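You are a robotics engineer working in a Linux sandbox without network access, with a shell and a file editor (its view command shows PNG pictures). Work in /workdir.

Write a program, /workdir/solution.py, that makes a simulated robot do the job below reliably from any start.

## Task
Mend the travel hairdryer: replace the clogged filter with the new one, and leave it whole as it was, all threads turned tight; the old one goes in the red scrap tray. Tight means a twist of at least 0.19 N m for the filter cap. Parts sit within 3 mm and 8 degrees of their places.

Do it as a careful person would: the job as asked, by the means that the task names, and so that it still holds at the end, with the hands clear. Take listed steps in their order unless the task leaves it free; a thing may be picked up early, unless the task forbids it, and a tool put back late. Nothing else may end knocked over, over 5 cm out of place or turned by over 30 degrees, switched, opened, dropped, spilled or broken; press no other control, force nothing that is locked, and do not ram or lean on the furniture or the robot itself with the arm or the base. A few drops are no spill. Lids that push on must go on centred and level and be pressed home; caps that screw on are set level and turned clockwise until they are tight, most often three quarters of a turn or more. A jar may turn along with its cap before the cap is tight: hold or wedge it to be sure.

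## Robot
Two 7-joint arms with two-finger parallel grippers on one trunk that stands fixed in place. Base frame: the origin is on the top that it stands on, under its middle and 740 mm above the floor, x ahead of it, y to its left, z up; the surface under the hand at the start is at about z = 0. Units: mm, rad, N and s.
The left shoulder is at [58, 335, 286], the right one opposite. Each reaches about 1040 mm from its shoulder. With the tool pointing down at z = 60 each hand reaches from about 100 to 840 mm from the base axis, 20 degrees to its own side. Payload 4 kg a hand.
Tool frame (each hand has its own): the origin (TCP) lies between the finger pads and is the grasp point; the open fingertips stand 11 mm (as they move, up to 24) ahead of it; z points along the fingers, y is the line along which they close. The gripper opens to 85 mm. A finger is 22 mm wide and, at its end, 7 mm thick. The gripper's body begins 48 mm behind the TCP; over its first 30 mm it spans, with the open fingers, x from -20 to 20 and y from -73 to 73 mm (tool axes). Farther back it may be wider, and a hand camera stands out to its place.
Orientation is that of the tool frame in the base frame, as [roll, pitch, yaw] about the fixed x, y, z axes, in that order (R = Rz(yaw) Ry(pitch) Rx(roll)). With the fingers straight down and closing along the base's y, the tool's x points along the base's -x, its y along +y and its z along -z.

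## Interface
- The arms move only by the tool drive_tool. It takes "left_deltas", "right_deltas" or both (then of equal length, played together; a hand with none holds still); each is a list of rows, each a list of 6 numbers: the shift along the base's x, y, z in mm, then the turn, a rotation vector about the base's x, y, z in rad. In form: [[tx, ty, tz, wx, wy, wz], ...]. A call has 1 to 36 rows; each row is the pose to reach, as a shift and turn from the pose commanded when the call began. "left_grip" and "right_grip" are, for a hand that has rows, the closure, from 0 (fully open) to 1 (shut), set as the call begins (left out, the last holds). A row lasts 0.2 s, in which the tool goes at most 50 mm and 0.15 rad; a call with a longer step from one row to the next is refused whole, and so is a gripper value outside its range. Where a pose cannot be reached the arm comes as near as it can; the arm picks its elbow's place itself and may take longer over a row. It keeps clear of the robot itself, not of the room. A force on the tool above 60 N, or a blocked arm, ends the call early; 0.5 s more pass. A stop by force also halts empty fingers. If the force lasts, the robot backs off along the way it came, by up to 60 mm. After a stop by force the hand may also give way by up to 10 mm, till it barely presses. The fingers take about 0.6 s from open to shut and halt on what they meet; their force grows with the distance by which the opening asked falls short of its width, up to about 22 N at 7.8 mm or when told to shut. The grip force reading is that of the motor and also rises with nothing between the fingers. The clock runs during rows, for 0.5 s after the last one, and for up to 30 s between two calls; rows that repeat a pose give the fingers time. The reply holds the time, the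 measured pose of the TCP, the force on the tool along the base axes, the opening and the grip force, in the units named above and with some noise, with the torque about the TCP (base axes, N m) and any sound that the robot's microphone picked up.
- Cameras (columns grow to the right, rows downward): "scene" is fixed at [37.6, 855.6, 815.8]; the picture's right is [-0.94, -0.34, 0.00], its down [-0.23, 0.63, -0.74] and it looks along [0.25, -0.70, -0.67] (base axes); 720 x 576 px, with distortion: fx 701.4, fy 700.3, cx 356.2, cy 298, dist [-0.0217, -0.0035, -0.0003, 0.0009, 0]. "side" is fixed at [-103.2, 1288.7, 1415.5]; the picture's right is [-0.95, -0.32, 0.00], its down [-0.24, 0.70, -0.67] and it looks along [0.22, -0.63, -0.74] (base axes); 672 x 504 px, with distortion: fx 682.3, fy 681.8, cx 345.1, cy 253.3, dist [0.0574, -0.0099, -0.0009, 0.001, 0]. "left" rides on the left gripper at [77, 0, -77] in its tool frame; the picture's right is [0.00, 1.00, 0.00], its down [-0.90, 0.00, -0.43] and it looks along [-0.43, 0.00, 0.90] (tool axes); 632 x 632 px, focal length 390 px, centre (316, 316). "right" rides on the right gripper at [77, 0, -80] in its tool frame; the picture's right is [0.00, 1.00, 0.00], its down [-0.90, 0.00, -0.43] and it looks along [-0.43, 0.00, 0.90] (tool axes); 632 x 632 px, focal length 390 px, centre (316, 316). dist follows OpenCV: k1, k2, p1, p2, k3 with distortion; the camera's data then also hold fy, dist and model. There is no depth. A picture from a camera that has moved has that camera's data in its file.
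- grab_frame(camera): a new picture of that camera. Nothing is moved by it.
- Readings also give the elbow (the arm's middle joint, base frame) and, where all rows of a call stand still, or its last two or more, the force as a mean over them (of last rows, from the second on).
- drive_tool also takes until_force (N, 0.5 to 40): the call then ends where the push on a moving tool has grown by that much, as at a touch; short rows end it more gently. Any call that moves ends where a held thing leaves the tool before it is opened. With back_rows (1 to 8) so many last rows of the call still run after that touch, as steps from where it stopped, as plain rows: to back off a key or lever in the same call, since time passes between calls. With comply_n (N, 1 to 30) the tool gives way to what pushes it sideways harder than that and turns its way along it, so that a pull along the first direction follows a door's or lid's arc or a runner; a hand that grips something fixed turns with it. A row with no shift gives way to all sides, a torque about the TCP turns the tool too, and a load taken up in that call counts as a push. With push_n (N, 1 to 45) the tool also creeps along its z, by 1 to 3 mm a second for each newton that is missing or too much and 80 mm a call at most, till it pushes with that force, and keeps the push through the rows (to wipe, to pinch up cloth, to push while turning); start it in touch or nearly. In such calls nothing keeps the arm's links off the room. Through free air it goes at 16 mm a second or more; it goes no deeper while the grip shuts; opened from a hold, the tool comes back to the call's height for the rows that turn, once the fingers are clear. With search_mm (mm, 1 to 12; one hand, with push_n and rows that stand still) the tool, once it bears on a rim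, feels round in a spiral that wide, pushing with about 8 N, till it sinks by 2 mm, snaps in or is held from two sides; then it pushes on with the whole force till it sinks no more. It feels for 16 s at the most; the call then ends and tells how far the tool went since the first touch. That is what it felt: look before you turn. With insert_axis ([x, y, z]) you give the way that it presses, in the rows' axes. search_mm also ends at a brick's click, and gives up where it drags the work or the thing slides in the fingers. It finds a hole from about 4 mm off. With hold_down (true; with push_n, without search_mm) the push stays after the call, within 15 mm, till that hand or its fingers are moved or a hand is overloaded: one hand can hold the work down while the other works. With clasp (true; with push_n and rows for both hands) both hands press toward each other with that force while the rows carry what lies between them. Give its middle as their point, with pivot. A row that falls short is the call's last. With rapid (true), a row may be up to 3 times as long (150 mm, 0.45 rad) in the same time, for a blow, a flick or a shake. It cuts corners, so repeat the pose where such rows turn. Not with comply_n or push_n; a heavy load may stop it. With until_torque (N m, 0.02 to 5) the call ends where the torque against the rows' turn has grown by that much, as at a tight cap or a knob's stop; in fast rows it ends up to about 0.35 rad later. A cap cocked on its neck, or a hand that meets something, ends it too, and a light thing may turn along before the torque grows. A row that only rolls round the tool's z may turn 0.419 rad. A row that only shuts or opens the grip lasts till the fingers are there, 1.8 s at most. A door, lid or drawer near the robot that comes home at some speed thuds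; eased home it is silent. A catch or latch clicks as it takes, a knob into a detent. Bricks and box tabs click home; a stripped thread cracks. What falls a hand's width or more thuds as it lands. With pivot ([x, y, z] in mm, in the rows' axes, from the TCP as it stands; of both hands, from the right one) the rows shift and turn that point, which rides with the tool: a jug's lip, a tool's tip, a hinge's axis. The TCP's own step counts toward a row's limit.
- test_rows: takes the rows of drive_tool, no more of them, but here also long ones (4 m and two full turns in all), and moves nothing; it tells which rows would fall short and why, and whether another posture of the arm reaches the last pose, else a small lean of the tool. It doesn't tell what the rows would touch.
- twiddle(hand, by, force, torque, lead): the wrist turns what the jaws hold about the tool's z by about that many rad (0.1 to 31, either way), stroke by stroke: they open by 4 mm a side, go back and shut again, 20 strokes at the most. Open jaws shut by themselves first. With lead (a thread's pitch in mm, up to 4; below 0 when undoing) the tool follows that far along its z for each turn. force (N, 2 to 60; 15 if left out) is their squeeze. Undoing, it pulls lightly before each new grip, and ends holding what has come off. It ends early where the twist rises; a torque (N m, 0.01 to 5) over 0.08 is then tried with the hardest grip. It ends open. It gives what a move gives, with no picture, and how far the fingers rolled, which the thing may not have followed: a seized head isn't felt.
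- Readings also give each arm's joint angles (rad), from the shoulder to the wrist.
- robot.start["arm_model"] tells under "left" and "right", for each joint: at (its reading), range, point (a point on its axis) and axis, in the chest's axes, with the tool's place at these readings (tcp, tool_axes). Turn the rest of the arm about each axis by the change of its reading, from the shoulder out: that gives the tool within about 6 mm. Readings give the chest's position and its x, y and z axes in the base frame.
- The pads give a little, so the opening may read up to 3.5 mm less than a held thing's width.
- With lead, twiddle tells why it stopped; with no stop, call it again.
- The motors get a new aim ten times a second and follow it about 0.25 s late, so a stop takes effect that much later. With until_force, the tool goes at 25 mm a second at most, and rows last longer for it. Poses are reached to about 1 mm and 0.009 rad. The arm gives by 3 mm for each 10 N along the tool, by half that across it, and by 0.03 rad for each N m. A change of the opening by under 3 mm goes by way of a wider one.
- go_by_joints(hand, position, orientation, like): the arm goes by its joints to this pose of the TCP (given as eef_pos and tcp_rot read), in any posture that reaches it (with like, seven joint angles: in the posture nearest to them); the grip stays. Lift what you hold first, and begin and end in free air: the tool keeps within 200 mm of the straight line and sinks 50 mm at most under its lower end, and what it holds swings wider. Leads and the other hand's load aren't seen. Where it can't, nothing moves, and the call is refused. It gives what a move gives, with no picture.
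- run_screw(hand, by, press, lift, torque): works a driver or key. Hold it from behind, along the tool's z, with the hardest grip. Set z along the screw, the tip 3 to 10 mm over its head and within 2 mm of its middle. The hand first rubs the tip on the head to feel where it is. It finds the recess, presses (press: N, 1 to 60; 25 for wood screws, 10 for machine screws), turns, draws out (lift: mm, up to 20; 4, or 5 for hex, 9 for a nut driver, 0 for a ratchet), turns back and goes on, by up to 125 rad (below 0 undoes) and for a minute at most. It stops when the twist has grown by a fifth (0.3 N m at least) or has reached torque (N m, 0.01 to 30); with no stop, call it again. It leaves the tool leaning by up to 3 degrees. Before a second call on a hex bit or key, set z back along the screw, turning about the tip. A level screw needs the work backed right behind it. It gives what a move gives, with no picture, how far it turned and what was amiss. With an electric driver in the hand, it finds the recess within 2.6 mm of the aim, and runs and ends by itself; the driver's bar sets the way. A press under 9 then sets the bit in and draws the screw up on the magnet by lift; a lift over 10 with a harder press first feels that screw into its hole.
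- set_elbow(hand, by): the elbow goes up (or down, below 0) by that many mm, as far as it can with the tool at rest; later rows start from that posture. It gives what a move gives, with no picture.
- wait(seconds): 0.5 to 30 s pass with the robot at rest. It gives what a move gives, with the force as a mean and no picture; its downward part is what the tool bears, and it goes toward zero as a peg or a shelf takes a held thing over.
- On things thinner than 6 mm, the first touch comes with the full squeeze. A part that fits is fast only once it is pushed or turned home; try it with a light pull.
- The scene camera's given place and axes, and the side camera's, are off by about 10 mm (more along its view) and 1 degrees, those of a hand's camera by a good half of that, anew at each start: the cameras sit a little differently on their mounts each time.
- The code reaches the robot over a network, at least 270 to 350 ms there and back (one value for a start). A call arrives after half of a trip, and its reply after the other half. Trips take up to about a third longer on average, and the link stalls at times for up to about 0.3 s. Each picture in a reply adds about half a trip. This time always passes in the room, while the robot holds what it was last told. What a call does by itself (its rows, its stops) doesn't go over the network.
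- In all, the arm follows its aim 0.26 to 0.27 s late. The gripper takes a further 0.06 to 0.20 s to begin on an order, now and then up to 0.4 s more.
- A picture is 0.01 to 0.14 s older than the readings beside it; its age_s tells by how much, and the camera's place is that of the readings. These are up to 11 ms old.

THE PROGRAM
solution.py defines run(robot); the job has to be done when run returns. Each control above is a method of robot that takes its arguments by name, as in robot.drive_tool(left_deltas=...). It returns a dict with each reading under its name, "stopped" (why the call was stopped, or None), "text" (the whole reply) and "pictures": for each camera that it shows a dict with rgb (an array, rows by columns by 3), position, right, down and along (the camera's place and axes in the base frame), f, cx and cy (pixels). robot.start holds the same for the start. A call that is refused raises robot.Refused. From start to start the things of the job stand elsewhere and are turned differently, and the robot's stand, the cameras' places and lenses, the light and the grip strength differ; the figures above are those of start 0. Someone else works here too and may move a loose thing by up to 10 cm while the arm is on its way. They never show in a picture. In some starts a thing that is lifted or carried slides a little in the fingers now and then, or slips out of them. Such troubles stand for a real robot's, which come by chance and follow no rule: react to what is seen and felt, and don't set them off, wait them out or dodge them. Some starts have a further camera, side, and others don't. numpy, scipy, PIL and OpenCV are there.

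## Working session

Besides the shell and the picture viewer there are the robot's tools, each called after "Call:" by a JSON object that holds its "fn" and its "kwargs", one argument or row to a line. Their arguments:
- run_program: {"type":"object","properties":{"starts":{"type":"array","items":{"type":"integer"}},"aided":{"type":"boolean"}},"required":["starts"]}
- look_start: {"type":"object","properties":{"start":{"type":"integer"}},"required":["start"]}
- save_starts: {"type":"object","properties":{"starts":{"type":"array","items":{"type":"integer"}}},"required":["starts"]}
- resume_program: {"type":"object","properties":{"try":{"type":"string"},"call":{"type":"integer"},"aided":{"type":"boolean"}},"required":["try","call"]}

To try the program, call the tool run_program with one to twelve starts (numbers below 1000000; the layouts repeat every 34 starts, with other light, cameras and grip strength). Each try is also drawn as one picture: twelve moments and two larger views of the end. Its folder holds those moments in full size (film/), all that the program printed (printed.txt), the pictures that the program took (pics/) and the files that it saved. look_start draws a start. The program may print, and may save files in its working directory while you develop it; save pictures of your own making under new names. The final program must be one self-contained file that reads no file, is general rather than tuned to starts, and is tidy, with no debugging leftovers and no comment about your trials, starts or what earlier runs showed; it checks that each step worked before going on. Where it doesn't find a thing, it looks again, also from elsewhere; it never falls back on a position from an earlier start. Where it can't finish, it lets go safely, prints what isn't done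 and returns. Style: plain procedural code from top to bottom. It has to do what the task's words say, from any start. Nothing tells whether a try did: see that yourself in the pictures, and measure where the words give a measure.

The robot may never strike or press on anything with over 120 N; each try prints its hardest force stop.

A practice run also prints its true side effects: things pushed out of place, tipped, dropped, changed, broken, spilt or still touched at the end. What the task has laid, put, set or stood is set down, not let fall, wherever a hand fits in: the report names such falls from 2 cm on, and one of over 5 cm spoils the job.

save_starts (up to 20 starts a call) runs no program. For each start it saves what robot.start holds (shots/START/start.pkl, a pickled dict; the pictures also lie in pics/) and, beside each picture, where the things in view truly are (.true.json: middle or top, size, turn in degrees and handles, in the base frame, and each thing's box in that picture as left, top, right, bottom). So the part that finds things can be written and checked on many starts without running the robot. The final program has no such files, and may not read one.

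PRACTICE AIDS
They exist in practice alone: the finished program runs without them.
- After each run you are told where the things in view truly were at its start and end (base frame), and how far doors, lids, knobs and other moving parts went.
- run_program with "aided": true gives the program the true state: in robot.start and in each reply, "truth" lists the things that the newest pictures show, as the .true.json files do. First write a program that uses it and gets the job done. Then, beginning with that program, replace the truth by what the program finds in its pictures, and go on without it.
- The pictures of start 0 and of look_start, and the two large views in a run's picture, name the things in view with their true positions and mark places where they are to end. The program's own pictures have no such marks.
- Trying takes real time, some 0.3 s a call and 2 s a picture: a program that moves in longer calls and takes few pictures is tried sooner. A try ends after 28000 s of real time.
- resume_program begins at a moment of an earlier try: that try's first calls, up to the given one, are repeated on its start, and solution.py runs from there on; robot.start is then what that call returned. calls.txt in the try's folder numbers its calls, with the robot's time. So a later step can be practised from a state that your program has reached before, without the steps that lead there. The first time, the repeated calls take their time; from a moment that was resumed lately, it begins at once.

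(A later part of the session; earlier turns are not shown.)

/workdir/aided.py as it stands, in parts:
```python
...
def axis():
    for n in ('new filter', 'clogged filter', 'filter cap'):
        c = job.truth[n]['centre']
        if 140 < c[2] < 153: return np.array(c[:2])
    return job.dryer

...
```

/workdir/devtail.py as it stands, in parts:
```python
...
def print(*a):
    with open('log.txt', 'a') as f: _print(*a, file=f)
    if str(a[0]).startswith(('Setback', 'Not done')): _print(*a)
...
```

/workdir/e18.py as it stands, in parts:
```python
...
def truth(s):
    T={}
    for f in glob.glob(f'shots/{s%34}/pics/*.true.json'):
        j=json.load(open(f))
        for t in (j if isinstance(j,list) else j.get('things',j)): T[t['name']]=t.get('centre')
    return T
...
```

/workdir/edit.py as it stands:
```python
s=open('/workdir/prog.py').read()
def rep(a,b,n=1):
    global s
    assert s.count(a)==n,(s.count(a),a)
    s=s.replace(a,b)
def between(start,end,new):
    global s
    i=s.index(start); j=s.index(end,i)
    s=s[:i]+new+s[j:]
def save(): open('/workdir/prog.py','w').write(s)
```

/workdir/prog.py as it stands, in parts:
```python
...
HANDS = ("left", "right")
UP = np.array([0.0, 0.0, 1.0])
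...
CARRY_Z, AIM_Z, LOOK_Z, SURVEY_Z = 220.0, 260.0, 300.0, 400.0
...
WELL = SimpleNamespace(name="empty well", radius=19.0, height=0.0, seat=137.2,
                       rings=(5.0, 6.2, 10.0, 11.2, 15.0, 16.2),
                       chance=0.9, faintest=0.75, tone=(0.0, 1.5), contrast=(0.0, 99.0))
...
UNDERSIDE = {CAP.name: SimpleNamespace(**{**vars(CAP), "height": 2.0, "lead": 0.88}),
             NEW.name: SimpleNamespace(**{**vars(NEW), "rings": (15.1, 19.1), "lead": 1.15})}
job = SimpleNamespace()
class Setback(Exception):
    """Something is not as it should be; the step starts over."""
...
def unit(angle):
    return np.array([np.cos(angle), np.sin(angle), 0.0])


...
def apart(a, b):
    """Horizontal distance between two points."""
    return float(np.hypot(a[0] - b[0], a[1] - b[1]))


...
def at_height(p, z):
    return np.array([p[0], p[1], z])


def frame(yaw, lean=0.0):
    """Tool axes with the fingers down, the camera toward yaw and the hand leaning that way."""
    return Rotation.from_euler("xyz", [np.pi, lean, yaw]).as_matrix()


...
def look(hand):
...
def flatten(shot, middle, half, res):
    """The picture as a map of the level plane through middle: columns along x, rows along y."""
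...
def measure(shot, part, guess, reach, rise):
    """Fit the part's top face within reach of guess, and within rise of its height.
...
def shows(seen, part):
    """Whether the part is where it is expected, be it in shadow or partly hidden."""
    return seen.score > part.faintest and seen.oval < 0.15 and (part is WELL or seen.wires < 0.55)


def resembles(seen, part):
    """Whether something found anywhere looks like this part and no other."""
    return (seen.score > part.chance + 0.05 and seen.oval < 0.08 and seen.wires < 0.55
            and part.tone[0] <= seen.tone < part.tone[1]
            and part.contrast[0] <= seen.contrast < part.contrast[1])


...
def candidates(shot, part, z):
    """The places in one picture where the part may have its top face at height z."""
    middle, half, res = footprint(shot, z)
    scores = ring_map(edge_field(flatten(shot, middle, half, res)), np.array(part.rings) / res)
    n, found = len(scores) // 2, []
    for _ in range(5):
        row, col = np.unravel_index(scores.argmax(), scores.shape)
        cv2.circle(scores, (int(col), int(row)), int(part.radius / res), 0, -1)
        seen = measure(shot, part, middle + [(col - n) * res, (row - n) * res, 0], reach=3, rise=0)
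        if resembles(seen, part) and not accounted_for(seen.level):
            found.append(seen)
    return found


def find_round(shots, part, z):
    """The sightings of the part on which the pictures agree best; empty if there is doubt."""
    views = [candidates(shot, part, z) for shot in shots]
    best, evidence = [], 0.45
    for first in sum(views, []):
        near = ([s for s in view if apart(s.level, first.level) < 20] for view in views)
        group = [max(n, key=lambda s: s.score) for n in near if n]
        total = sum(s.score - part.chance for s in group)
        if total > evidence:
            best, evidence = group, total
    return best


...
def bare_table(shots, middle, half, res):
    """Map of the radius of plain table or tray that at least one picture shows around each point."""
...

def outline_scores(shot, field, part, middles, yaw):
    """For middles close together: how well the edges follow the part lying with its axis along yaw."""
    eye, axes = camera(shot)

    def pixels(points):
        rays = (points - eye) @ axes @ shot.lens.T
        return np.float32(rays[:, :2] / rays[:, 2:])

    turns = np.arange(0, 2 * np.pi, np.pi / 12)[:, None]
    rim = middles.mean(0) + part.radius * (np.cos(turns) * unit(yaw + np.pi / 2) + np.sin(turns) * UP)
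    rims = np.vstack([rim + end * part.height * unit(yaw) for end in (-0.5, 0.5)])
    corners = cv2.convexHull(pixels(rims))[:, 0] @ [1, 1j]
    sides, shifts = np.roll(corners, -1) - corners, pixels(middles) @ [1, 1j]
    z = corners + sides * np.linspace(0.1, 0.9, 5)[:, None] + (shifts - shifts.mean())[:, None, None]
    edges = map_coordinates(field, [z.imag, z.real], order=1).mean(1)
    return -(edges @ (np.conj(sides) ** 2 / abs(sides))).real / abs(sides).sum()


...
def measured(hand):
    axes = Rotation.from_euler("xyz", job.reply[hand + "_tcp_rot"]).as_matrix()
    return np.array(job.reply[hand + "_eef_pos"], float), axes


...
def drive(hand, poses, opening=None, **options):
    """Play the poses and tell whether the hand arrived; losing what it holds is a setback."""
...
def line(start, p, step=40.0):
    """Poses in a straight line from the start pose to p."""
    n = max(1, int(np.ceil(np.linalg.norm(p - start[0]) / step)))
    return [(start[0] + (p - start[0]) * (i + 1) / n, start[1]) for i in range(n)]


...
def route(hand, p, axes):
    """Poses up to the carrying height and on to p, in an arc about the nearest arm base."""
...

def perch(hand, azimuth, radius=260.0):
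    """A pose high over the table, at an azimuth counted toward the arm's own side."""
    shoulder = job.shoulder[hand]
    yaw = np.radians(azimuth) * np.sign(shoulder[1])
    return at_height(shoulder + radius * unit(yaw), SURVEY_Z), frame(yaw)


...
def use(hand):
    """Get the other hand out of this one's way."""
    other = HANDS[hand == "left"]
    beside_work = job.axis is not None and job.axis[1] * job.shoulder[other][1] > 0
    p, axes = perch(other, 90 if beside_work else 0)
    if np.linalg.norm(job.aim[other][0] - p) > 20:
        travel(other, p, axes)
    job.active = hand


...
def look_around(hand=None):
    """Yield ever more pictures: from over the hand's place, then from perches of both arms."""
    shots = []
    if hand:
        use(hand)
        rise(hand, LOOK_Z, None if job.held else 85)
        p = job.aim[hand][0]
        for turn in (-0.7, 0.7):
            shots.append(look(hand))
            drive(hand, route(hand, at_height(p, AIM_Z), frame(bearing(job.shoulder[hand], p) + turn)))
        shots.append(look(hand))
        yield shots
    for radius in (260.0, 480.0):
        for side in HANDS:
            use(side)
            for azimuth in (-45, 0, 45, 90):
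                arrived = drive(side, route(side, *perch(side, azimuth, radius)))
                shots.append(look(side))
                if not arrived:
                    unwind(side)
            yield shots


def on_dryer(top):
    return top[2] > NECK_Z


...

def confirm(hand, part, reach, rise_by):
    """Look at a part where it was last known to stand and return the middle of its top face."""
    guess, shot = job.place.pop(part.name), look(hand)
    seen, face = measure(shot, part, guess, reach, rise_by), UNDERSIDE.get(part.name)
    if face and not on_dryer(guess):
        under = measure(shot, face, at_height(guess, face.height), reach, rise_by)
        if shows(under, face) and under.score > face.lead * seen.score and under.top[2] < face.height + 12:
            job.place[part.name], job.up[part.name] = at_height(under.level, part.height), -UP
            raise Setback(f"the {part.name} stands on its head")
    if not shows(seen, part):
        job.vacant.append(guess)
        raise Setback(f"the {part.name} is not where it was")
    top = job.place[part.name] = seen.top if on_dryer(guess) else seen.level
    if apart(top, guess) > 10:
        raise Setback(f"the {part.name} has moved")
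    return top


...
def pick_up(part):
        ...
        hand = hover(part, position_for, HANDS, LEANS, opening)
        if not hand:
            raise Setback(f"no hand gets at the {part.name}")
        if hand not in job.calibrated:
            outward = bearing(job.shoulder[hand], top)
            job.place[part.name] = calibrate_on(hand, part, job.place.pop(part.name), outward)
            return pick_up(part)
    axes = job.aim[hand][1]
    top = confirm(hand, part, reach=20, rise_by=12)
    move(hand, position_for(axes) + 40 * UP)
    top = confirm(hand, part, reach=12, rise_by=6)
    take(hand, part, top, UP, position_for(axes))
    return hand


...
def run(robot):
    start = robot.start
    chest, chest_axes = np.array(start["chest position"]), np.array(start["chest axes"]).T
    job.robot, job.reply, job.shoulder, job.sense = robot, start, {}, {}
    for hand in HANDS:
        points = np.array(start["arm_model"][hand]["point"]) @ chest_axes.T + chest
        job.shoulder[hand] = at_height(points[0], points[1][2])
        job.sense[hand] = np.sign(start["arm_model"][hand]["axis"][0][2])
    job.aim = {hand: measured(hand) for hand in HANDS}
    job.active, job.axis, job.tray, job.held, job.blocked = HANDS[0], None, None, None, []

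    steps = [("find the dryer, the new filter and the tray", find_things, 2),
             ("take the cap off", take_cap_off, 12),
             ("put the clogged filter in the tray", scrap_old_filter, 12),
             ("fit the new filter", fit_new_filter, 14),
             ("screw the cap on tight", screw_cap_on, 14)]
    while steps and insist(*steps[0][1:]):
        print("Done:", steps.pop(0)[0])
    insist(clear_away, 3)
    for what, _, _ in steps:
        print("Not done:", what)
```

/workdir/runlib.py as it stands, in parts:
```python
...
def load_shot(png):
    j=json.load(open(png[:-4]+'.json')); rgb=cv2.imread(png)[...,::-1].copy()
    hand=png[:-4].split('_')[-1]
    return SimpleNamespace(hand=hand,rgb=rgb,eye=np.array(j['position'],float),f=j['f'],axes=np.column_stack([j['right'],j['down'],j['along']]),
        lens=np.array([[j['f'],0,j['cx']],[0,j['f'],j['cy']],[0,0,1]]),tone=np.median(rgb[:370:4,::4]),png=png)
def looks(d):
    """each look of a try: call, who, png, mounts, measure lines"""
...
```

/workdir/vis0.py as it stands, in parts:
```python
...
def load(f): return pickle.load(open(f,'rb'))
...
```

```bash
cd /workdir && cat edit.py && python - <<'EOF'
from edit import *
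rep('''seen.oval < 0.15 and (part is WELL or seen.wires < 0.55)''','''seen.oval < 0.15 and (part is WELL or seen.wires < 0.65)''')
rep('''    return (seen.score > part.chance + 0.05 and seen.oval < 0.08 and seen.wires < 0.55
''','''    return (shows(seen, part) and seen.score > part.chance + 0.05
''')
rep('''(row - n) * res, 0], reach=3, rise=0)''','''(row - n) * res, 0], reach=3, rise=15)''')
rep('''if apart(s.level, first.level) < 20] for view''','''if apart(s.level, first.level) < 28] for view''')
rep('''def perch(hand, azimuth, radius=260.0):''','''def perch(hand, azimuth, radius=260.0, z=SURVEY_Z):''')
rep('''radius * unit(yaw), SURVEY_Z), frame(yaw)''','''radius * unit(yaw), z), frame(yaw)''')
rep('''    for radius in (260.0, 480.0):
        for side in HANDS:
            use(side)
            for azimuth in (-45, 0, 45, 90):
                arrived = drive(side, route(side, *perch(side, azimuth, radius)))
''','''    for radius, z in ((260.0, SURVEY_Z), (200.0, 340.0), (400.0, SURVEY_Z)):
        for side in sorted(HANDS, key=lambda side: side not in job.roomy):
            use(side)
            for azimuth in (-45, 0, 45, 90) if side in job.roomy else (-45, 0):
                arrived = drive(side, route(side, *perch(side, azimuth, radius, z)))
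''')
rep('''    beside_work = job.axis is not None and job.axis[1] * job.shoulder[other][1] > 0
    p, axes = perch(other, 90 if beside_work else 0)
''','''    beside_work = job.axis is not None and job.axis[1] * job.shoulder[other][1] > 0
    p, axes = perch(other, 90 if beside_work and other in job.roomy else 0)
''')
rep('''    job.aim = {hand: measured(hand) for hand in HANDS}
''','''    job.aim = {hand: measured(hand) for hand in HANDS}
    # A wall may stand beside an arm, so only a hand that starts out there swings out to its side.
    job.roomy = [hand for hand in HANDS if job.aim[hand][0][1] / job.shoulder[hand][1] > 1]
''')
between('def confirm(','    if not shows(seen, part):\n        job.vacant','''def confirm(hand, part, close):
    """Look at a part where it was last known to stand and return the middle of its top face."""
    guess, shot = job.place.pop(part.name), look(hand)
    seen = measure(shot, part, guess, reach=12 if close else 20, rise=6 if close else 12)
    face = UNDERSIDE.get(part.name)
    if close and face and not on_dryer(guess):
        under = measure(shot, face, at_height(guess, face.height), reach=18, rise=6)
        if shows(under, face) and under.score > face.lead * seen.score and under.top[2] < face.height + 12:
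            job.place[part.name], job.up[part.name] = at_height(under.level, part.height), -UP
            raise Setback(f"the {part.name} stands on its head")
''')
rep('confirm(hand, part, reach=20, rise_by=12)','confirm(hand, part, close=False)')
rep('confirm(hand, part, reach=12, rise_by=6)','confirm(hand, part, close=True)')
save()
EOF
sed -n '/^def confirm/,/^# ----/p' prog.py; grep -n -E "Setback|DROP|Done|lying|cap:" runs/022_start1/log.txt | sed -n '/DROP cap/,$p' | cut -c1-200
```

```text
s=open('/workdir/prog.py').read()
def rep(a,b,n=1):
    global s
    assert s.count(a)==n,(s.count(a),a)
    s=s.replace(a,b)
def between(start,end,new):
    global s
    i=s.index(start); j=s.index(end,i)
    s=s[:i]+new+s[j:]
def save(): open('/workdir/prog.py','w').write(s)
def confirm(hand, part, close):
    """Look at a part where it was last known to stand and return the middle of its top face."""
    guess, shot = job.place.pop(part.name), look(hand)
    seen = measure(shot, part, guess, reach=12 if close else 20, rise=6 if close else 12)
    face = UNDERSIDE.get(part.name)
    if close and face and not on_dryer(guess):
        under = measure(shot, face, at_height(guess, face.height), reach=18, rise=6)
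        if shows(under, face) and under.score > face.lead * seen.score and under.top[2] < face.height + 12:
            job.place[part.name], job.up[part.name] = at_height(under.level, part.height), -UP
            raise Setback(f"the {part.name} stands on its head")
    if not shows(seen, part):
        job.vacant.append(guess)
        raise Setback(f"the {part.name} is not where it was")
    top = job.place[part.name] = seen.top if on_dryer(guess) else seen.level
    if apart(top, guess) > 10:
        raise Setback(f"the {part.name} has moved")
    return top


# ---------------------------------------------------------------- handling parts
259:DROP cap
288:    lying [ 82. -19.  28.] -2.0 0.62
289:    lying [-30.  -8.  28.] 4.0 0.38
290:    lying [33. 13. 28.] 40.0 0.42
291:    lying [172. 112.  28.] 2.0 0.54
295:    cap: level[208.2 307.5 171.5] top[209.  308.2 173.4] score 0.59 tilt 0.6 tone 1.88 contrast 2.00
310:    lying [295. 187.  28.] -85.0 1.61
311:    lying [199. 317.  28.] -66.0 0.44
312:    lying [172. 114.  28.] 5.0 0.6
313:    lying [295. 188.  28.] -85.0 1.64
332:Setback: the cap had tumbled
347:    cap: level[444.3 145.6  31.5] top[443.9 135.   -5.2] score 0.42 tilt 16.2 tone 0.73 contrast 1.14
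348:    cap: level[444.  137.2   2. ] top[443.5 126.  -37.2] score 0.48 tilt 40.2 tone 0.78 contrast 1.42
349:Setback: the cap is not where it was
361:    lying [318. 106.  28.] 76.0 1.49
362:    lying [190.  91.  28.] 5.0 0.51
363:    lying [ 209. -102.   28.] -38.0 0.57
364:    lying [318. 106.  28.] 76.0 1.48
383:Setback: the cap had tumbled
389:    cap: level[315.7 102.   31.5] top[316.4 103.9  39.5] score 0.72 tilt 5.1 tone 0.45 contrast 1.30
390:    cap: level[314.1  96.5   2. ] top[314.   96.3   1.1] score 0.66 tilt 5.4 tone 0.46 contrast 1.23
391:Setback: the cap stands on its head
414:Setback: the cap had tumbled
429:    cap: level[ 267.  -298.    31.5] top[ 262.7 -301.6   16.5] score 0.46 tilt 6.3 tone 0.70 contrast 1.31
430:    cap: level[ 258.1 -298.2    2. ] top[ 254.4 -301.   -10.8] score 0.50 tilt 8.7 tone 0.68 contrast 1.06
431:Setback: the cap stands on its head
444:Setback: the fingers missed the cap
456:    lying [ 189. -170.   28.] -9.0 0.83
457:    lying [177. -60.  28.] 24.0 0.28
458:    lying [ 25. -61.  28.] 19.0 0.11
459:    lying [-17. -93.  28.] 93.0 0.16
463:    cap: level[208.  307.8 171.5] top[209.  308.7 173.8] score 0.61 tilt 0.3 tone 1.95 contrast 2.05
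478:    lying [322. 100.  28.] 73.0 1.78
479:    lying [194. 287.  28.] -90.0 0.44
480:    lying [176.  88.  28.] -12.0 0.61
481:    lying [322. 100.  28.] 73.0 1.78
503:Setback: the cap had tumbled
509:    cap: level[317.8  81.   31.5] top[317.8  81.   31.5] score 0.89 tilt 0.7 tone 0.39 contrast 0.92
510:    cap: level[316.4  72.6   2. ] top[318.2  82.6  33.7] score 0.71 tilt 14.7 tone 0.39 contrast 1.00
511:Setback: the cap has moved
517:    cap: level[317.7  80.9  31.5] top[317.7  80.8  31.4] score 0.91 tilt 0.5 tone 0.43 contrast 0.91
518:    cap: level[315.2  72.7   2. ] top[317.7  81.1  32.3] score 0.92 tilt 1.6 tone 0.43 contrast 0.89
522:    cap: level[317.7  81.2  31.5] top[317.7  81.   31.3] score 1.38 tilt 0.1 tone 0.22 contrast 0.70
523:    cap: level[312.2  69.1   2. ] top[313.8  73.8   9.7] score 0.42 tilt 0.4 tone 0.20 contrast 0.91
533:    cap: level[188.3 289.  259.6] top[192.  292.4 264.5] score 1.48 tilt 0.4 tone 0.21 contrast 0.67
538:    cap: level[200.4 301.1 192.9] top[203.5 304.  197. ] score 1.37 tilt 0.3 tone 0.14 contrast 0.48
549:    cap: level[205.5 305.3 171.5] top[203.6 303.5 167.1] score 1.14 tilt 0.9 tone 0.69 contrast 0.97
551:Done: screw the cap on tight
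```

```bash
cd /workdir && cat > e23.py <<'EOF'
import glob,sys,numpy as np,cv2,pickle
import prog as P, runlib as R
from e18 import truth
ds=sorted({r['d'] for r in pickle.load(open('my/e18.pkl','rb'))},key=lambda d:int(d.split('start')[1]))
tiles=[]
for d in ds[::2][:16]:
    L=R.looks(d); sv=[l for l in L if 'look_around<find_things' in l.who][:4]
    P.job.mount=L[min(12,len(L)-1)].mount
    T=truth(int(d.split('start')[1]))
    shots=[R.load_shot(l.png) for l in sv]; mid=np.array([200,T['filter cap'][1]-100,0.])
    b=P.bare_table(shots,mid,420,2.0)
    f=P.flatten(shots[1],mid,420,2.0); f=np.uint8(np.clip(f[...,::-1]*110/shots[1].tone,0,255))
    f[b>0]=f[b>0]*[0.6,1,0.6]+[0,40,0]; f[b>30]=f[b>30]*[0.5,1,0.5]
    for x in (300,400,500): cv2.line(f,(int((x-mid[0])/2+210),0),(int((x-mid[0])/2+210),420),(0,0,255),1)
    f=f[::-1].copy(); cv2.putText(f,d[5:]+' '+str(T.get('dryer leaflet',[''])[0]),(4,20),0,0.6,(0,255,255),2); tiles.append(f)
cv2.imwrite('my/t.png',np.vstack([np.hstack(tiles[i:i+4]) for i in range(0,16,4)]))
EOF
python e23.py
```

```text
(no output)
```

View /workdir/my/t.png

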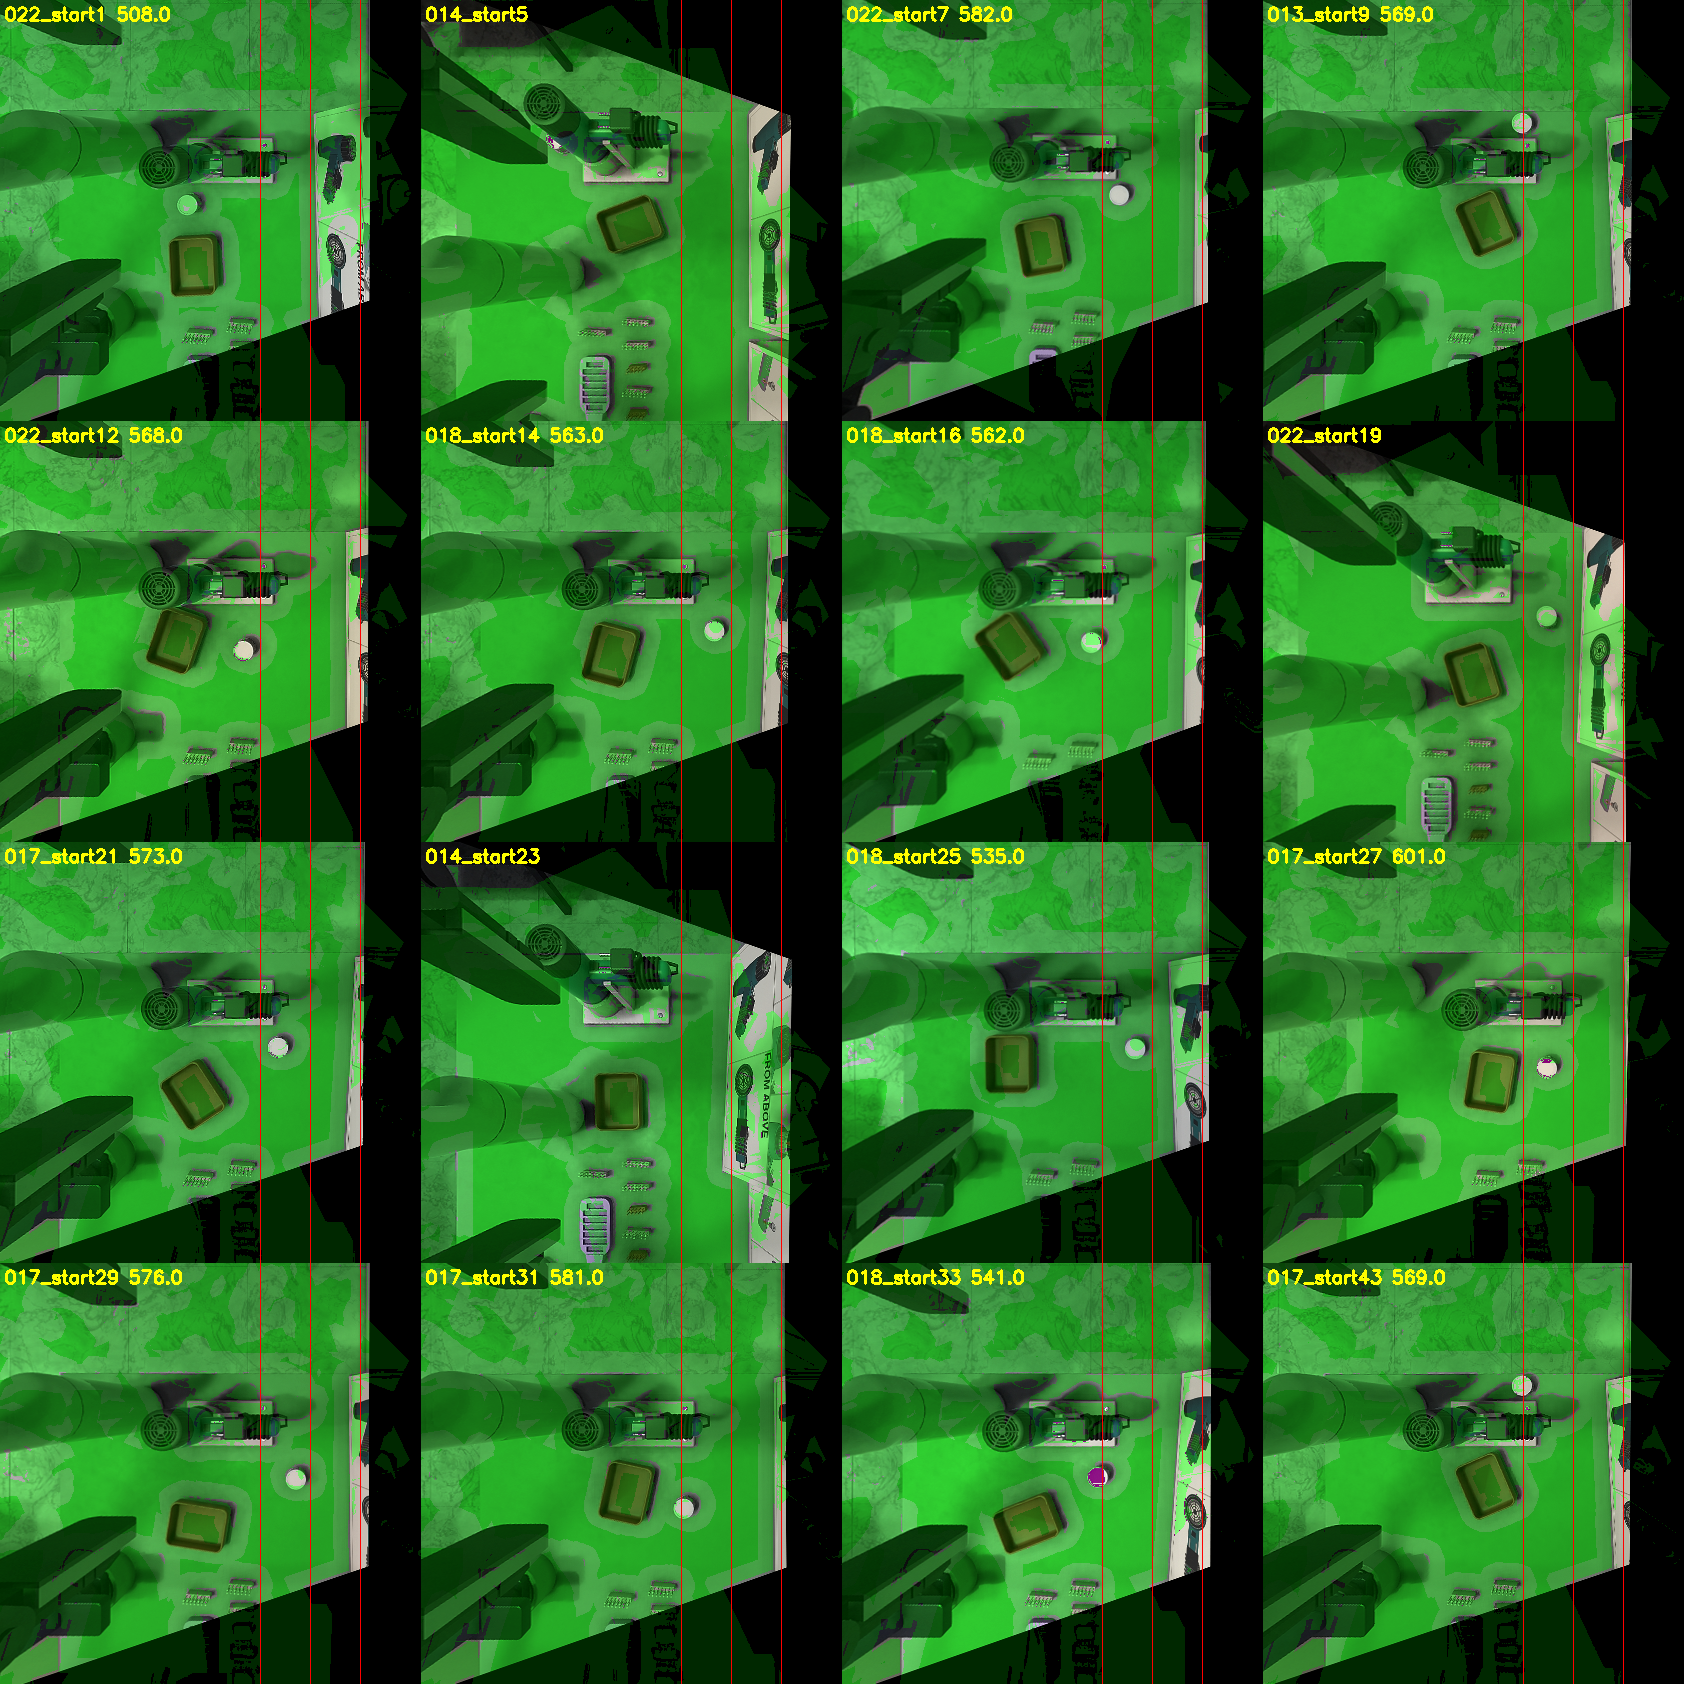

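```bash
cd /workdir && sed -n '102,114p;256,276p' runs/022_start26/log.txt | cut -c1-210; echo; grep -n -E "Setback|DROP|Done|lying" runs/022_start19/log.txt | cut -c1-200 | head -30; python - <<'EOF'
import json,glob
for f in glob.glob('shots/1/pics/*scene.true.json'):
    for t in json.load(open(f)):
        if 'leaf' in t['name']: print(t)
EOF
```

```text
#76 212s drive touch<set_down<set_aside l p[302.3, 434.9, 27.4] r[-1.01, 1.75] w38.3 q[0.9, 1.1, 0.6, 2.2, 0.5, 0.6, -2.7] stopped in row 20 (left hand): the force on the tool changed by as much as was asked; t
#77 214s drive set_opening<release<set_down l p[301.8, 435.7, 27.5] r[-1.01, 1.75] w52.2 q[0.9, 1.1, 0.6, 2.2, 0.5, 0.6, -2.7]  
#78 216s drive release<set_down<set_aside l p[302.0, 434.3, 66.7] r[-1.01, 1.75] w52.2 q[0.9, 1.0, 0.6, 2.3, 0.5, 0.7, -2.6]  
#79 218s drive rise<release<set_down l p[302.0, 434.2, 219.7] r[-1.01, 1.75] w52.2 q[1.0, 0.5, 0.7, 2.2, 0.6, 1.1, -2.5]  
#80 219s drive rise<look_around<search l p[303.6, 435.7, 299.6] r[-1.01, 1.75] w84.7 q[1.1, 0.3, 0.8, 2.1, 0.7, 1.4, -2.4]  
#81 look left look<look_around<search
    TRUTH [('new filter', [296.0, 450.0, 19.0], 10.0, 90), ('filter cap', [33.0, 583.0, 16.0], -136.0, 0), ('clogged filter', [193.0, 418.0, 15.0], -48.0, 0)]
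#82 225s drive look_around<search<locate l p[302.8, 434.4, 259.9] r[0.0, -0.3] w84.7 q[1.7, -1.0, 0.9, 2.1, 0.8, 1.8, -0.6]  
#83 look left look<look_around<search
    TRUTH [('new filter', [296.0, 450.0, 19.0], 10.0, 90), ('filter cap', [33.0, 583.0, 16.0], -136.0, 0), ('clogged filter', [193.0, 418.0, 15.0], -48.0, 0)]
#84 229s drive look_around<search<locate l p[303.1, 435.2, 259.5] r[-0.0, 1.11] w84.7 q[1.4, -0.7, 1.2, 2.1, 0.6, 1.4, -1.6]  
#85 look left look<look_around<search
    TRUTH [('new filter', [296.0, 450.0, 19.0], 10.0, 90), ('filter cap', [33.0, 583.0, 16.0], -136.0, 0), ('clogged filter', [193.0, 418.0, 15.0], -48.0, 0)]
    lying [-132.  783.   19.] 5.0 0.33
#162 425s drive travel<use<look_around r p[318.8, -329.2, 400.7] r[0.02, 0.0] w85.2 q[-0.2, -0.1, -0.2, 1.7, -0.0, 1.6, 0.0]  ['hardest press of base, trunk or arm so far: 37 N', 'stops so far: 8, the hardest a
#163 431s drive look_around<search<locate l p[395.7, -10.4, 404.2] r[0.01, -0.79] w84.7 q[0.8, 0.4, 0.0, 1.0, -0.0, 1.7, 0.0]  ['hardest press of base, trunk or arm so far: 37 N', 'stops so far: 8, the hardest 
#164 look left look<look_around<search
    TRUTH [('new filter', [296.0, 450.0, 19.0], 10.0, 90), ('filter cap', [33.0, 583.0, 16.0], -136.0, 0), ('clogged filter', [193.0, 418.0, 15.0], -48.0, 0)]
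#165 435s drive look_around<search<locate l p[539.2, 330.3, 402.6] r[0.0, -0.0] w84.7 q[0.2, 0.4, 0.3, 1.0, -0.1, 1.7, 0.1]  ['hardest press of base, trunk or arm so far: 37 N', 'stops so far: 8, the hardest at
#166 look left look<look_around<search
    TRUTH [('new filter', [296.0, 450.0, 19.0], 10.0, 90), ('filter cap', [33.0, 583.0, 16.0], -136.0, 0), ('clogged filter', [193.0, 418.0, 15.0], -48.0, 0)]
#167 439s drive look_around<search<locate l p[398.6, 665.4, 403.9] r[0.0, 0.78] w84.7 q[-0.4, 0.4, 0.6, 1.0, -0.3, 1.7, 0.2]  ['hardest press of base, trunk or arm so far: 37 N', 'stops so far: 8, the hardest a
#168 look left look<look_around<search
    TRUTH [('new filter', [296.0, 450.0, 19.0], 10.0, 90), ('filter cap', [33.0, 583.0, 16.0], -136.0, 0), ('clogged filter', [193.0, 418.0, 15.0], -48.0, 0)]
#169 442s drive look_around<search<locate l p[58.5, 812.0, 403.2] r[0.0, 1.57] w84.7 q[-1.1, 0.5, 0.8, 1.0, -0.4, 1.8, 0.3]  ['hardest press of base, trunk or arm so far: 37 N', 'stops so far: 8, the hardest at
#170 look left look<look_around<search
    TRUTH [('new filter', [296.0, 450.0, 19.0], 10.0, 90), ('filter cap', [33.0, 583.0, 16.0], -136.0, 0), ('clogged filter', [193.0, 418.0, 15.0], -48.0, 0)]
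Setback: no hand gets at the new filter
#171 450s drive set_opening<insist<run l p[59.1, 811.7, 403.5] r[0.0, 1.57] w84.7 q[-1.1, 0.5, 0.8, 1.0, -0.4, 1.8, 0.3]  ['hardest press of base, trunk or arm so far: 37 N', 'stops so far: 8, the hardest at 69
#172 451s drive rise<insist<run l p[59.1, 811.7, 403.5] r[0.0, 1.57] w84.7 q[-1.1, 0.5, 0.8, 1.0, -0.4, 1.8, 0.3]  ['hardest press of base, trunk or arm so far: 37 N', 'stops so far: 8, the hardest at 69 N']
Setback: no hand gets at the new filter
#173 453s drive set_opening<insist<run l p[59.1, 811.7, 403.5] r[0.0, 1.57] w84.7 q[-1.1, 0.5, 0.8, 1.0, -0.4, 1.8, 0.3]  ['hardest press of base, trunk or arm so far: 37 N', 'stops so far: 8, the hardest at 69
#174 454s drive rise<insist<run l p[59.1, 811.7, 403.5] r[0.0, 1.57] w84.7 q[-1.1, 0.5, 0.8, 1.0, -0.4, 1.8, 0.3]  ['hardest press of base, trunk or arm so far: 37 N', 'stops so far: 8, the hardest at 69 N']
Setback: no hand gets at the new filter

33:Done: find the dryer, the new filter and the tray
55:Done: take the cap off
82:Done: put the clogged filter in the tray
83:DROP new filter
91:Setback: the fingers missed the new filter
103:Setback: no hand gets at the new filter
106:Setback: no hand gets at the new filter
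109:Setback: no hand gets at the new filter
112:Setback: no hand gets at the new filter
115:Setback: no hand gets at the new filter
118:Setback: no hand gets at the new filter
121:Setback: no hand gets at the new filter
124:Setback: no hand gets at the new filter
127:Setback: no hand gets at the new filter
130:Setback: no hand gets at the new filter
133:Setback: no hand gets at the new filter
136:Setback: no hand gets at the new filter
139:Setback: no hand gets at the new filterTraceback (most recent call last):
  File "<stdin>", line 4, in <module>
TypeError: string indices must be integers, not 'str'
```

```bash
cd /workdir && grep -n -B12 -A6 "did not get to" runs/022_start12/log.txt | cut -c1-230 | head -60
```

```text
275-#213 460s drive turn_over<pick_up<bring_over_neck r p[227.2, 84.4, 96.6] r[0.0, 1.7] w78.6 q[1.2, 0.6, 0.0, 1.8, -0.0, 0.8, 0.5]  
276-#214 461s drive home_in<take<turn_over r p[230.6, 86.3, 88.1] r[0.0, 1.7] w78.6 q[1.2, 0.6, 0.0, 1.8, -0.0, 0.7, 0.6]  
277-#215 462s drive home_in<take<turn_over r p[230.5, 86.5, 86.0] r[0.0, 1.7] w78.6 q[1.2, 0.6, 0.0, 1.8, -0.0, 0.7, 0.6]  
278-#216 463s drive home_in<take<turn_over r p[230.9, 85.1, 83.0] r[0.0, 1.7] w78.6 q[1.2, 0.6, 0.0, 1.8, -0.0, 0.7, 0.6]  
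279-#217 464s drive home_in<take<turn_over r p[231.9, 85.9, 82.2] r[0.0, 1.7] w78.6 q[1.2, 0.6, 0.0, 1.8, -0.0, 0.7, 0.6]  
280-#218 465s drive home_in<take<turn_over r p[230.4, 85.9, 81.0] r[0.0, 1.7] w78.6 q[1.2, 0.6, 0.0, 1.8, -0.0, 0.7, 0.6]  
281-#219 469s drive touch<take<turn_over r p[230.5, 85.5, 36.9] r[0.0, 1.7] w78.6 q[1.2, 0.7, 0.0, 1.8, -0.0, 0.6, 0.5]  
282-#220 471s drive set_opening<take<turn_over r p[230.6, 85.9, 36.4] r[0.0, 1.7] w56.2 q[1.2, 0.7, 0.0, 1.8, -0.0, 0.6, 0.5]  
283-#221 472s drive take<turn_over<pick_up r p[230.3, 86.8, 60.7] r[0.0, 1.7] w56.2 q[1.2, 0.7, 0.0, 1.8, -0.0, 0.7, 0.5]  
284-#222 474s drive rise<take<turn_over r p[231.0, 87.2, 220.4] r[0.0, 1.7] w56.2 q[1.2, 0.4, 0.0, 1.6, -0.0, 1.1, 0.5]  
285-#224 479s drive hover<set_aside<turn_over r p[233.1, 74.1, 218.7] r[-1.01, 1.65] w56.2 q[0.4, 0.4, -0.3, 2.5, -2.0, 0.8, 2.8]  
286-#225 480s drive set_down<set_aside<turn_over r p[232.7, 72.9, 160.1] r[-1.01, 1.65] w56.2 q[0.7, 0.6, 0.1, 2.5, -2.1, 1.0, 3.1]  ['right hand out of reach, approached as far as the arm can: row 2 (row 2: joint 4, 7 at its end 
287:Setback: the right hand did not get to [233.  74.  69.]
288-#226 482s drive rise<insist<run r p[234.2, 71.6, 218.0] r[-1.01, 1.65] w56.2 q[0.7, 0.3, 0.1, 2.5, -1.9, 0.9, 2.8]  
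289-#228 484s drive hover<set_aside<bring_over_neck r p[233.9, 73.9, 219.4] r[-1.01, 1.66] w56.2 q[0.7, 0.3, 0.1, 2.5, -1.9, 0.9, 2.8]  
290-#229 485s drive set_down<set_aside<bring_over_neck r p[233.5, 72.0, 144.9] r[-1.01, 1.65] w56.2 q[0.8, 0.6, 0.3, 2.5, -2.0, 1.2, 3.1]  ['right hand out of reach, approached as far as the arm can: row 3 (row 3: joint 4, 7 at it
291:Setback: the right hand did not get to [233.  74.  69.]
292-#230 487s drive rise<insist<run r p[235.0, 76.0, 218.9] r[-1.0, 1.66] w56.2 q[0.8, 0.4, 0.3, 2.5, -1.8, 1.0, 2.7]  
293-#232 488s drive hover<set_aside<bring_over_neck r p[234.1, 77.9, 219.7] r[-1.01, 1.66] w56.2 q[0.9, 0.4, 0.3, 2.5, -1.9, 1.0, 2.7]  
294-#233 491s drive set_down<set_aside<bring_over_neck r p[232.6, 80.4, 69.7] r[-1.01, 1.66] w56.2 q[1.2, 1.1, 0.7, 2.5, -2.1, 1.7, 3.1]  
295-#234 496s drive touch<set_down<set_aside r p[234.5, 79.9, 32.2] r[-1.01, 1.66] w56.2 q[1.2, 1.2, 0.7, 2.5, -2.2, 1.8, 3.1] stopped in row 22 (right hand): the force on the tool changed by as much as was asked; the 
296-#235 498s drive set_opening<release<set_down r p[234.5, 79.9, 32.2] r[-1.01, 1.66] w71.2 q[1.2, 1.2, 0.7, 2.5, -2.2, 1.8, 3.1]  
297-#236 500s drive release<set_down<set_aside r p[233.8, 79.1, 72.4] r[-1.01, 1.66] w71.2 q[1.2, 1.1, 0.8, 2.5, -2.1, 1.8, 3.0]  
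```

```bash
cd /workdir && ls runs | grep start19; for d in runs/01[3489]_start19; do echo $d; grep -n -E "Setback|DROP|Done|new filter:|hover<pick_up" $d/log.txt | cut -c1-200 | head -24; done; sed -n '84,104p' runs/022_start19/log.txt | cut -c1-200; python - <<'EOF'
import json,glob
for f in glob.glob('shots/1/pics/*scene.true.json'):
    j=json.load(open(f)); print(j.keys())
    for t in j['things']:
        if 'leaf' in t['name'] or 'dryer' in t['name']: print(t)
EOF
```

```text
014_start19
018_start19
019_start19
022_start19
runs/014_start19
25:Done: find the dryer, the new filter and the tray
48:Done: take the cap off
73:Done: put the clogged filter in the tray
74:#62 181s drive hover<pick_up<bring_over_neck l p[347.6, 478.1, 221.2] r[0.0, 1.26] w55.7 q[0.0, 0.1, 0.6, 2.0, -0.1, 1.0, -0.7]  
76:    new filter: level[348.6 477.1  21.9] top[348.8 477.7  24.2] score 1.73 tilt 0.5 tone 1.52 contrast 1.02
79:    new filter: level[348.6 477.4  21.9] top[348.9 478.   23.1] score 1.57 tilt 0.0 tone 1.07 contrast 0.98
92:    new filter: level[146.1 535.1 246.1] top[147.7 538.4 250.3] score 1.44 tilt 0.9 tone 1.20 contrast 2.24
96:    new filter: level[152.3 547.5 184.9] top[153.8 550.7 189. ] score 1.54 tilt 0.3 tone 1.27 contrast 2.13
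104:    new filter: level[154.7 553.1 164. ] top[154.  551.7 161. ] score 1.78 tilt 0.4 tone 1.69 contrast 1.00
105:Done: fit the new filter
106:#88 218s drive hover<pick_up<bring_over_neck l p[3.0, 572.6, 221.7] r[-0.0, 1.8] w75.8 q[-0.5, -0.2, 1.2, 2.2, 0.2, 1.0, -0.2]  
121:    new filter: level[153.8 551.  160. ] top[153.9 551.2 160.6] score 1.35 tilt 3.3 tone 1.34 contrast 0.90
137:Done: screw the cap on tight
runs/018_start19
25:Done: find the dryer, the new filter and the tray
44:DROP cap
46:Setback: the cap has left the fingers
69:Setback: the cap has not come off
87:Setback: the cap has left the fingers
107:#89 241s drive hover<pick_up<take_cap_off l p[451.4, 399.0, 215.1] r[0.0, 0.17] w75.8 q[0.3, 0.4, 0.7, 1.8, -0.3, 1.1, 0.3]  
110:Setback: the cap is not where it was
130:#108 281s drive hover<pick_up<take_cap_off l p[450.1, 401.2, 216.4] r[0.0, 0.18] w75.2 q[2.1, -0.6, 1.8, 1.8, 0.6, 1.2, -0.6]  
131:#109 283s set_e raise_elbow<hover<pick_up l p[449.8, 402.0, 217.0] r[0.0, 0.18] w75.2 q[2.4, -0.4, 2.4, 1.8, 0.3, 1.1, -0.2]  ['left hand out of reach, approached as far as the arm can: row 1']
134:Setback: the cap is not where it was
157:Setback: the cap is not where it was
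169:Setback: the cap has moved
186:Setback: the cap has not come off
runs/019_start19
33:Done: find the dryer, the new filter and the tray
55:Done: take the cap off
86:Done: put the clogged filter in the tray
87:DROP new filter
94:Setback: the fingers did not get down around the new filter
106:#76 206s drive hover<pick_up<bring_over_neck l p[346.1, 476.3, 216.4] r[0.02, 1.26] w55.9 q[-0.2, 0.2, 0.3, 2.0, -0.1, 1.0, -0.7]  
109:    new filter: level[348.4 477.2  22. ] top[348.7 478.   25.2] score 1.72 tilt 1.3 tone 1.53 contrast 1.02
113:    new filter: level[348.2 477.7  22. ] top[348.5 478.4  23.1] score 1.55 tilt 0.1 tone 1.03 contrast 0.95
125:    new filter: level[145.6 540.3 248.5] top[145.3 539.8 247.9] score 1.56 tilt 0.3 tone 1.25 contrast 1.82
130:    new filter: level[150.8 552.8 189.9] top[150.7 552.6 189.7] score 1.53 tilt 0.1 tone 1.31 contrast 1.91
143:    new filter: level[154.  555.3 165. ] top[153.1 553.4 161. ] score 1.79 tilt 0.2 tone 1.69 contrast 0.97
145:Done: fit the new filter
146:DROP cap
201:Setback: the cap had tumbled
228:Setback: the fingers did not get down around the cap
264:Setback: the cap had tumbled
300:Setback: the cap had tumbled
334:Setback: the cap had tumbled
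370:Setback: the cap had tumbled
406:Setback: the cap had tumbled
438:Setback: the cap had tumbled
474:Setback: the cap had tumbled
506:Setback: the cap had tumbled
542:Setback: the cap had tumbled
#57 179s drive hover<turn_over<_tumble l p[348.7, 474.3, 220.1] r[0.42, -1.36] w59.9 q[-0.1, 0.2, -0.0, 2.1, 0.5, 1.0, 1.1]  
#58 181s drive turn_over<_tumble<fit_new_filter l p[347.6, 475.6, 91.8] r[0.43, -1.36] w59.5 q[-0.0, 0.5, 0.0, 2.3, 0.7, 0.6, 0.8]  
#59 182s drive home_in<take<turn_over l p[350.8, 473.7, 53.9] r[0.42, -1.36] w60.0 q[0.0, 0.6, 0.1, 2.3, 0.8, 0.5, 0.6]  
#60 183s drive home_in<take<turn_over l p[349.3, 474.3, 51.5] r[0.42, -1.36] w59.4 q[0.0, 0.6, 0.1, 2.3, 0.8, 0.5, 0.6]  
#61 184s drive home_in<take<turn_over l p[349.1, 473.5, 49.6] r[0.42, -1.36] w59.4 q[0.0, 0.6, 0.1, 2.3, 0.9, 0.5, 0.6]  
#62 186s drive touch<take<turn_over l p[348.4, 471.8, 31.8] r[0.42, -1.36] w59.4 q[0.1, 0.6, 0.2, 2.3, 0.9, 0.4, 0.6]  
#63 188s drive set_opening<take<turn_over l p[348.3, 472.0, 31.7] r[0.42, -1.36] w0.0 q[0.1, 0.6, 0.2, 2.3, 0.9, 0.4, 0.6]  
Setback: the fingers missed the new filter
#64 190s drive set_opening<insist<run l p[348.3, 472.1, 31.7] r[0.42, -1.36] w12.1 q[0.1, 0.6, 0.2, 2.3, 0.9, 0.4, 0.6]  
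#65 192s drive rise<insist<run l p[346.7, 472.7, 222.1] r[0.42, -1.36] w12.1 q[-0.1, 0.2, -0.1, 2.1, 0.5, 1.0, 1.1]  
#66 194s drive rise<look_around<search l p[348.4, 472.7, 303.2] r[0.42, -1.36] w84.9 q[-0.1, 0.1, -0.1, 1.9, 0.4, 1.3, 1.3]  
#67 look left look<look_around<search
    TRUTH [('new filter', [322.0, 564.0, 11.0], 81.0, 0), ('filter cap', [2.0, 575.0, 16.0], -135.0, 0), ('clogged filter', [207.0, 362.0, 15.0], -42.0, 0)]
#68 198s drive look_around<search<locate l p[348.4, 471.8, 260.0] r[0.0, -0.24] w84.9 q[-0.3, 0.1, 0.1, 1.9, -0.0, 1.1, 0.7]  
#69 look left look<look_around<search
    TRUTH [('new filter', [322.0, 564.0, 11.0], 81.0, 0), ('filter cap', [2.0, 575.0, 16.0], -135.0, 0), ('clogged filter', [207.0, 362.0, 15.0], -42.0, 0)]
#70 202s drive look_around<search<locate l p[348.4, 472.3, 260.6] r[0.0, 1.16] w84.9 q[-0.3, 0.1, 0.2, 1.9, -0.0, 1.1, -0.7]  
#71 look left look<look_around<search
    TRUTH [('new filter', [322.0, 564.0, 11.0], 81.0, 0), ('filter cap', [2.0, 575.0, 16.0], -135.0, 0), ('clogged filter', [207.0, 362.0, 15.0], -42.0, 0)]
Setback: no hand gets at the new filter
#72 205s drive set_opening<insist<run l p[348.5, 472.5, 260.8] r[0.0, 1.16] w84.9 q[-0.3, 0.1, 0.2, 1.9, -0.0, 1.1, -0.7]  
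dict_keys(['time_s', 'things'])
{'name': 'dryer leaflet', 'centre': [508.0, 188.0, 133.0], 'size': [420.0, 193.0, 265.0], 'yaw': -88.0, 'tilt': 0, 'foot_top_z': [0.0, 265.0], 'box': [394, 131, 714, 453]}
{'name': 'travel dryer', 'centre': [268.0, 303.0, 77.0], 'size': [193.0, 62.0, 134.0], 'yaw': 0.0, 'tilt': 0, 'foot_top_z': [9.0, 144.0], 'box': [299, 282, 409, 371]}
{'name': 'hairbrush leaflet', 'centre': [581.0, -267.0, 133.0], 'size': [420.0, 193.0, 265.0], 'yaw': -90.0, 'tilt': 0, 'foot_top_z': [0.0, 265.0], 'box': [636, 312, 733, 507]}
```

```bash
cd /workdir && python - <<'EOF'
from edit import *
rep('''def outline_scores(''','''def front_edge():
    """How far ahead the open table reaches beside the dryer; a leaflet may rise from there."""
    half, res = 400, 2.0
    bare = bare_table(job.survey, at_height(job.axis, 0.0), half, res)
    x, y = np.meshgrid(*[c + np.arange(-half, half + 1, res) for c in job.axis[:2]])
    ends = np.where(bare > 25, x + np.minimum(bare, 30), 0).max(1)
    inward = (job.axis[1] - y[:, 0]) * np.sign(job.axis[1])
    return np.percentile(ends[(inward > 0) & (inward < 200)], 25)


def outline_scores(''')
save()
EOF
cat > e24.py <<'EOF'
import glob,sys,numpy as np,cv2,pickle,json
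import prog as P, runlib as R
ds=sorted({r['d'] for r in pickle.load(open('my/e18.pkl','rb'))},key=lambda d:int(d.split('start')[1]))
for d in ds:
    s=int(d.split('start')[1]); T={}
    for f in glob.glob(f'shots/{s%34}/pics/*.true.json'):
        for t in json.load(open(f))['things']: T[t['name']]=t
    L=R.looks(d); sv=[l for l in L if 'look_around<find_things' in l.who][:4]
    P.job.mount=L[min(12,len(L)-1)].mount
    P.job.survey=[R.load_shot(l.png) for l in sv]; P.job.axis=np.array(T['filter cap']['centre'])
    t=T.get('dryer leaflet')
    print(d, round(P.front_edge()), t and (t['centre'][0]-96,t['yaw']), T['new filter']['centre'][:2])
EOF
python e24.py
```

```text
runs/022_start1 408 (412.0, -88.0) [165.0, 219.0]
runs/018_start2 504 (537.0, -90.0) [347.0, 215.0]
runs/014_start5 434 None [64.0, 586.0]
runs/022_start6 418 None [330.0, 428.0]
runs/022_start7 484 (486.0, -90.0) [334.0, 229.0]
runs/013_start8 480 (479.0, -88.0) [333.0, 185.0]
runs/013_start9 469 (473.0, -87.0) [301.0, 376.0]
runs/018_start10 476 (477.0, -91.0) [316.0, 215.0]
runs/022_start12 470 (472.0, -90.0) [272.0, 171.0]
runs/013_start13 424 (424.0, -91.0) [304.0, 165.0]
runs/018_start14 464 (467.0, -92.0) [367.0, 209.0]
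runs/013_start15 394 None [275.0, 433.0]
runs/018_start16 463 (466.0, -91.0) [285.0, 189.0]
runs/018_start18 486 (486.0, -90.0) [349.0, 202.0]
runs/022_start19 412 None [348.0, 477.0]
runs/014_start20 497 (505.0, -90.0) [210.0, 178.0]
runs/017_start21 474 (477.0, -93.0) [337.0, 218.0]
runs/014_start22 482 (485.0, -90.0) [199.0, 65.0]
runs/014_start23 391 None [202.0, 625.0]
runs/018_start24 411 (462.0, -94.0) [381.0, 192.0]
runs/018_start25 344 (439.0, -88.0) [366.0, 216.0]
runs/022_start26 360 None [153.0, 629.0]
runs/017_start27 502 (505.0, -89.0) [350.0, 178.0]
runs/017_start28 456 (459.0, -90.0) [351.0, 190.0]
runs/017_start29 476 (480.0, -89.0) [373.0, 196.0]
runs/018_start30 348 None [96.0, 631.0]
runs/017_start31 482 (485.0, -90.0) [308.0, 142.0]
runs/017_start32 482 (481.0, -90.0) [385.0, 156.0]
runs/018_start33 440 (445.0, -94.0) [295.0, 201.0]
runs/017_start41 486 (486.0, -90.0) [334.0, 229.0]
runs/017_start43 470 (473.0, -87.0) [301.0, 376.0]
runs/017_start49 392 None [275.0, 433.0]
runs/017_start57 386 None [202.0, 625.0]
```

```bash
cd /workdir && python - <<'EOF'
from edit import *
rep('''(inward < 200)], 25)''','''(inward < 250)], 75) - 10''')
save()
EOF
python e24.py | awk '{print $1,$2,$3,$4}' | column -c 200
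```

```text
bash: column: command not found
```

```bash
cd /workdir && python e24.py | awk '{printf "%s %s %s | ", substr($1,10),$2,$3}'
```

```text
start1 402 (412.0, | start2 525 (537.0, | start5 426 None | start6 470 None | start7 474 (486.0, | start8 474 (479.0, | start9 464 (473.0, | start10 468 (477.0, | start12 460 (472.0, | start13 414 (424.0, | start14 456 (467.0, | start15 510 None | start16 458 (466.0, | start18 476 (486.0, | start19 464 None | start20 494 (505.0, | start21 470 (477.0, | start22 474 (485.0, | start23 503 None | start24 454 (462.0, | start25 430 (439.0, | start26 360 None | start27 492 (505.0, | start28 446 (459.0, | start29 466 (480.0, | start30 450 None | start31 474 (485.0, | start32 472 (481.0, | start33 436 (445.0, | start41 476 (486.0, | start43 464 (473.0, | start49 386 None | start57 504 None | 
```

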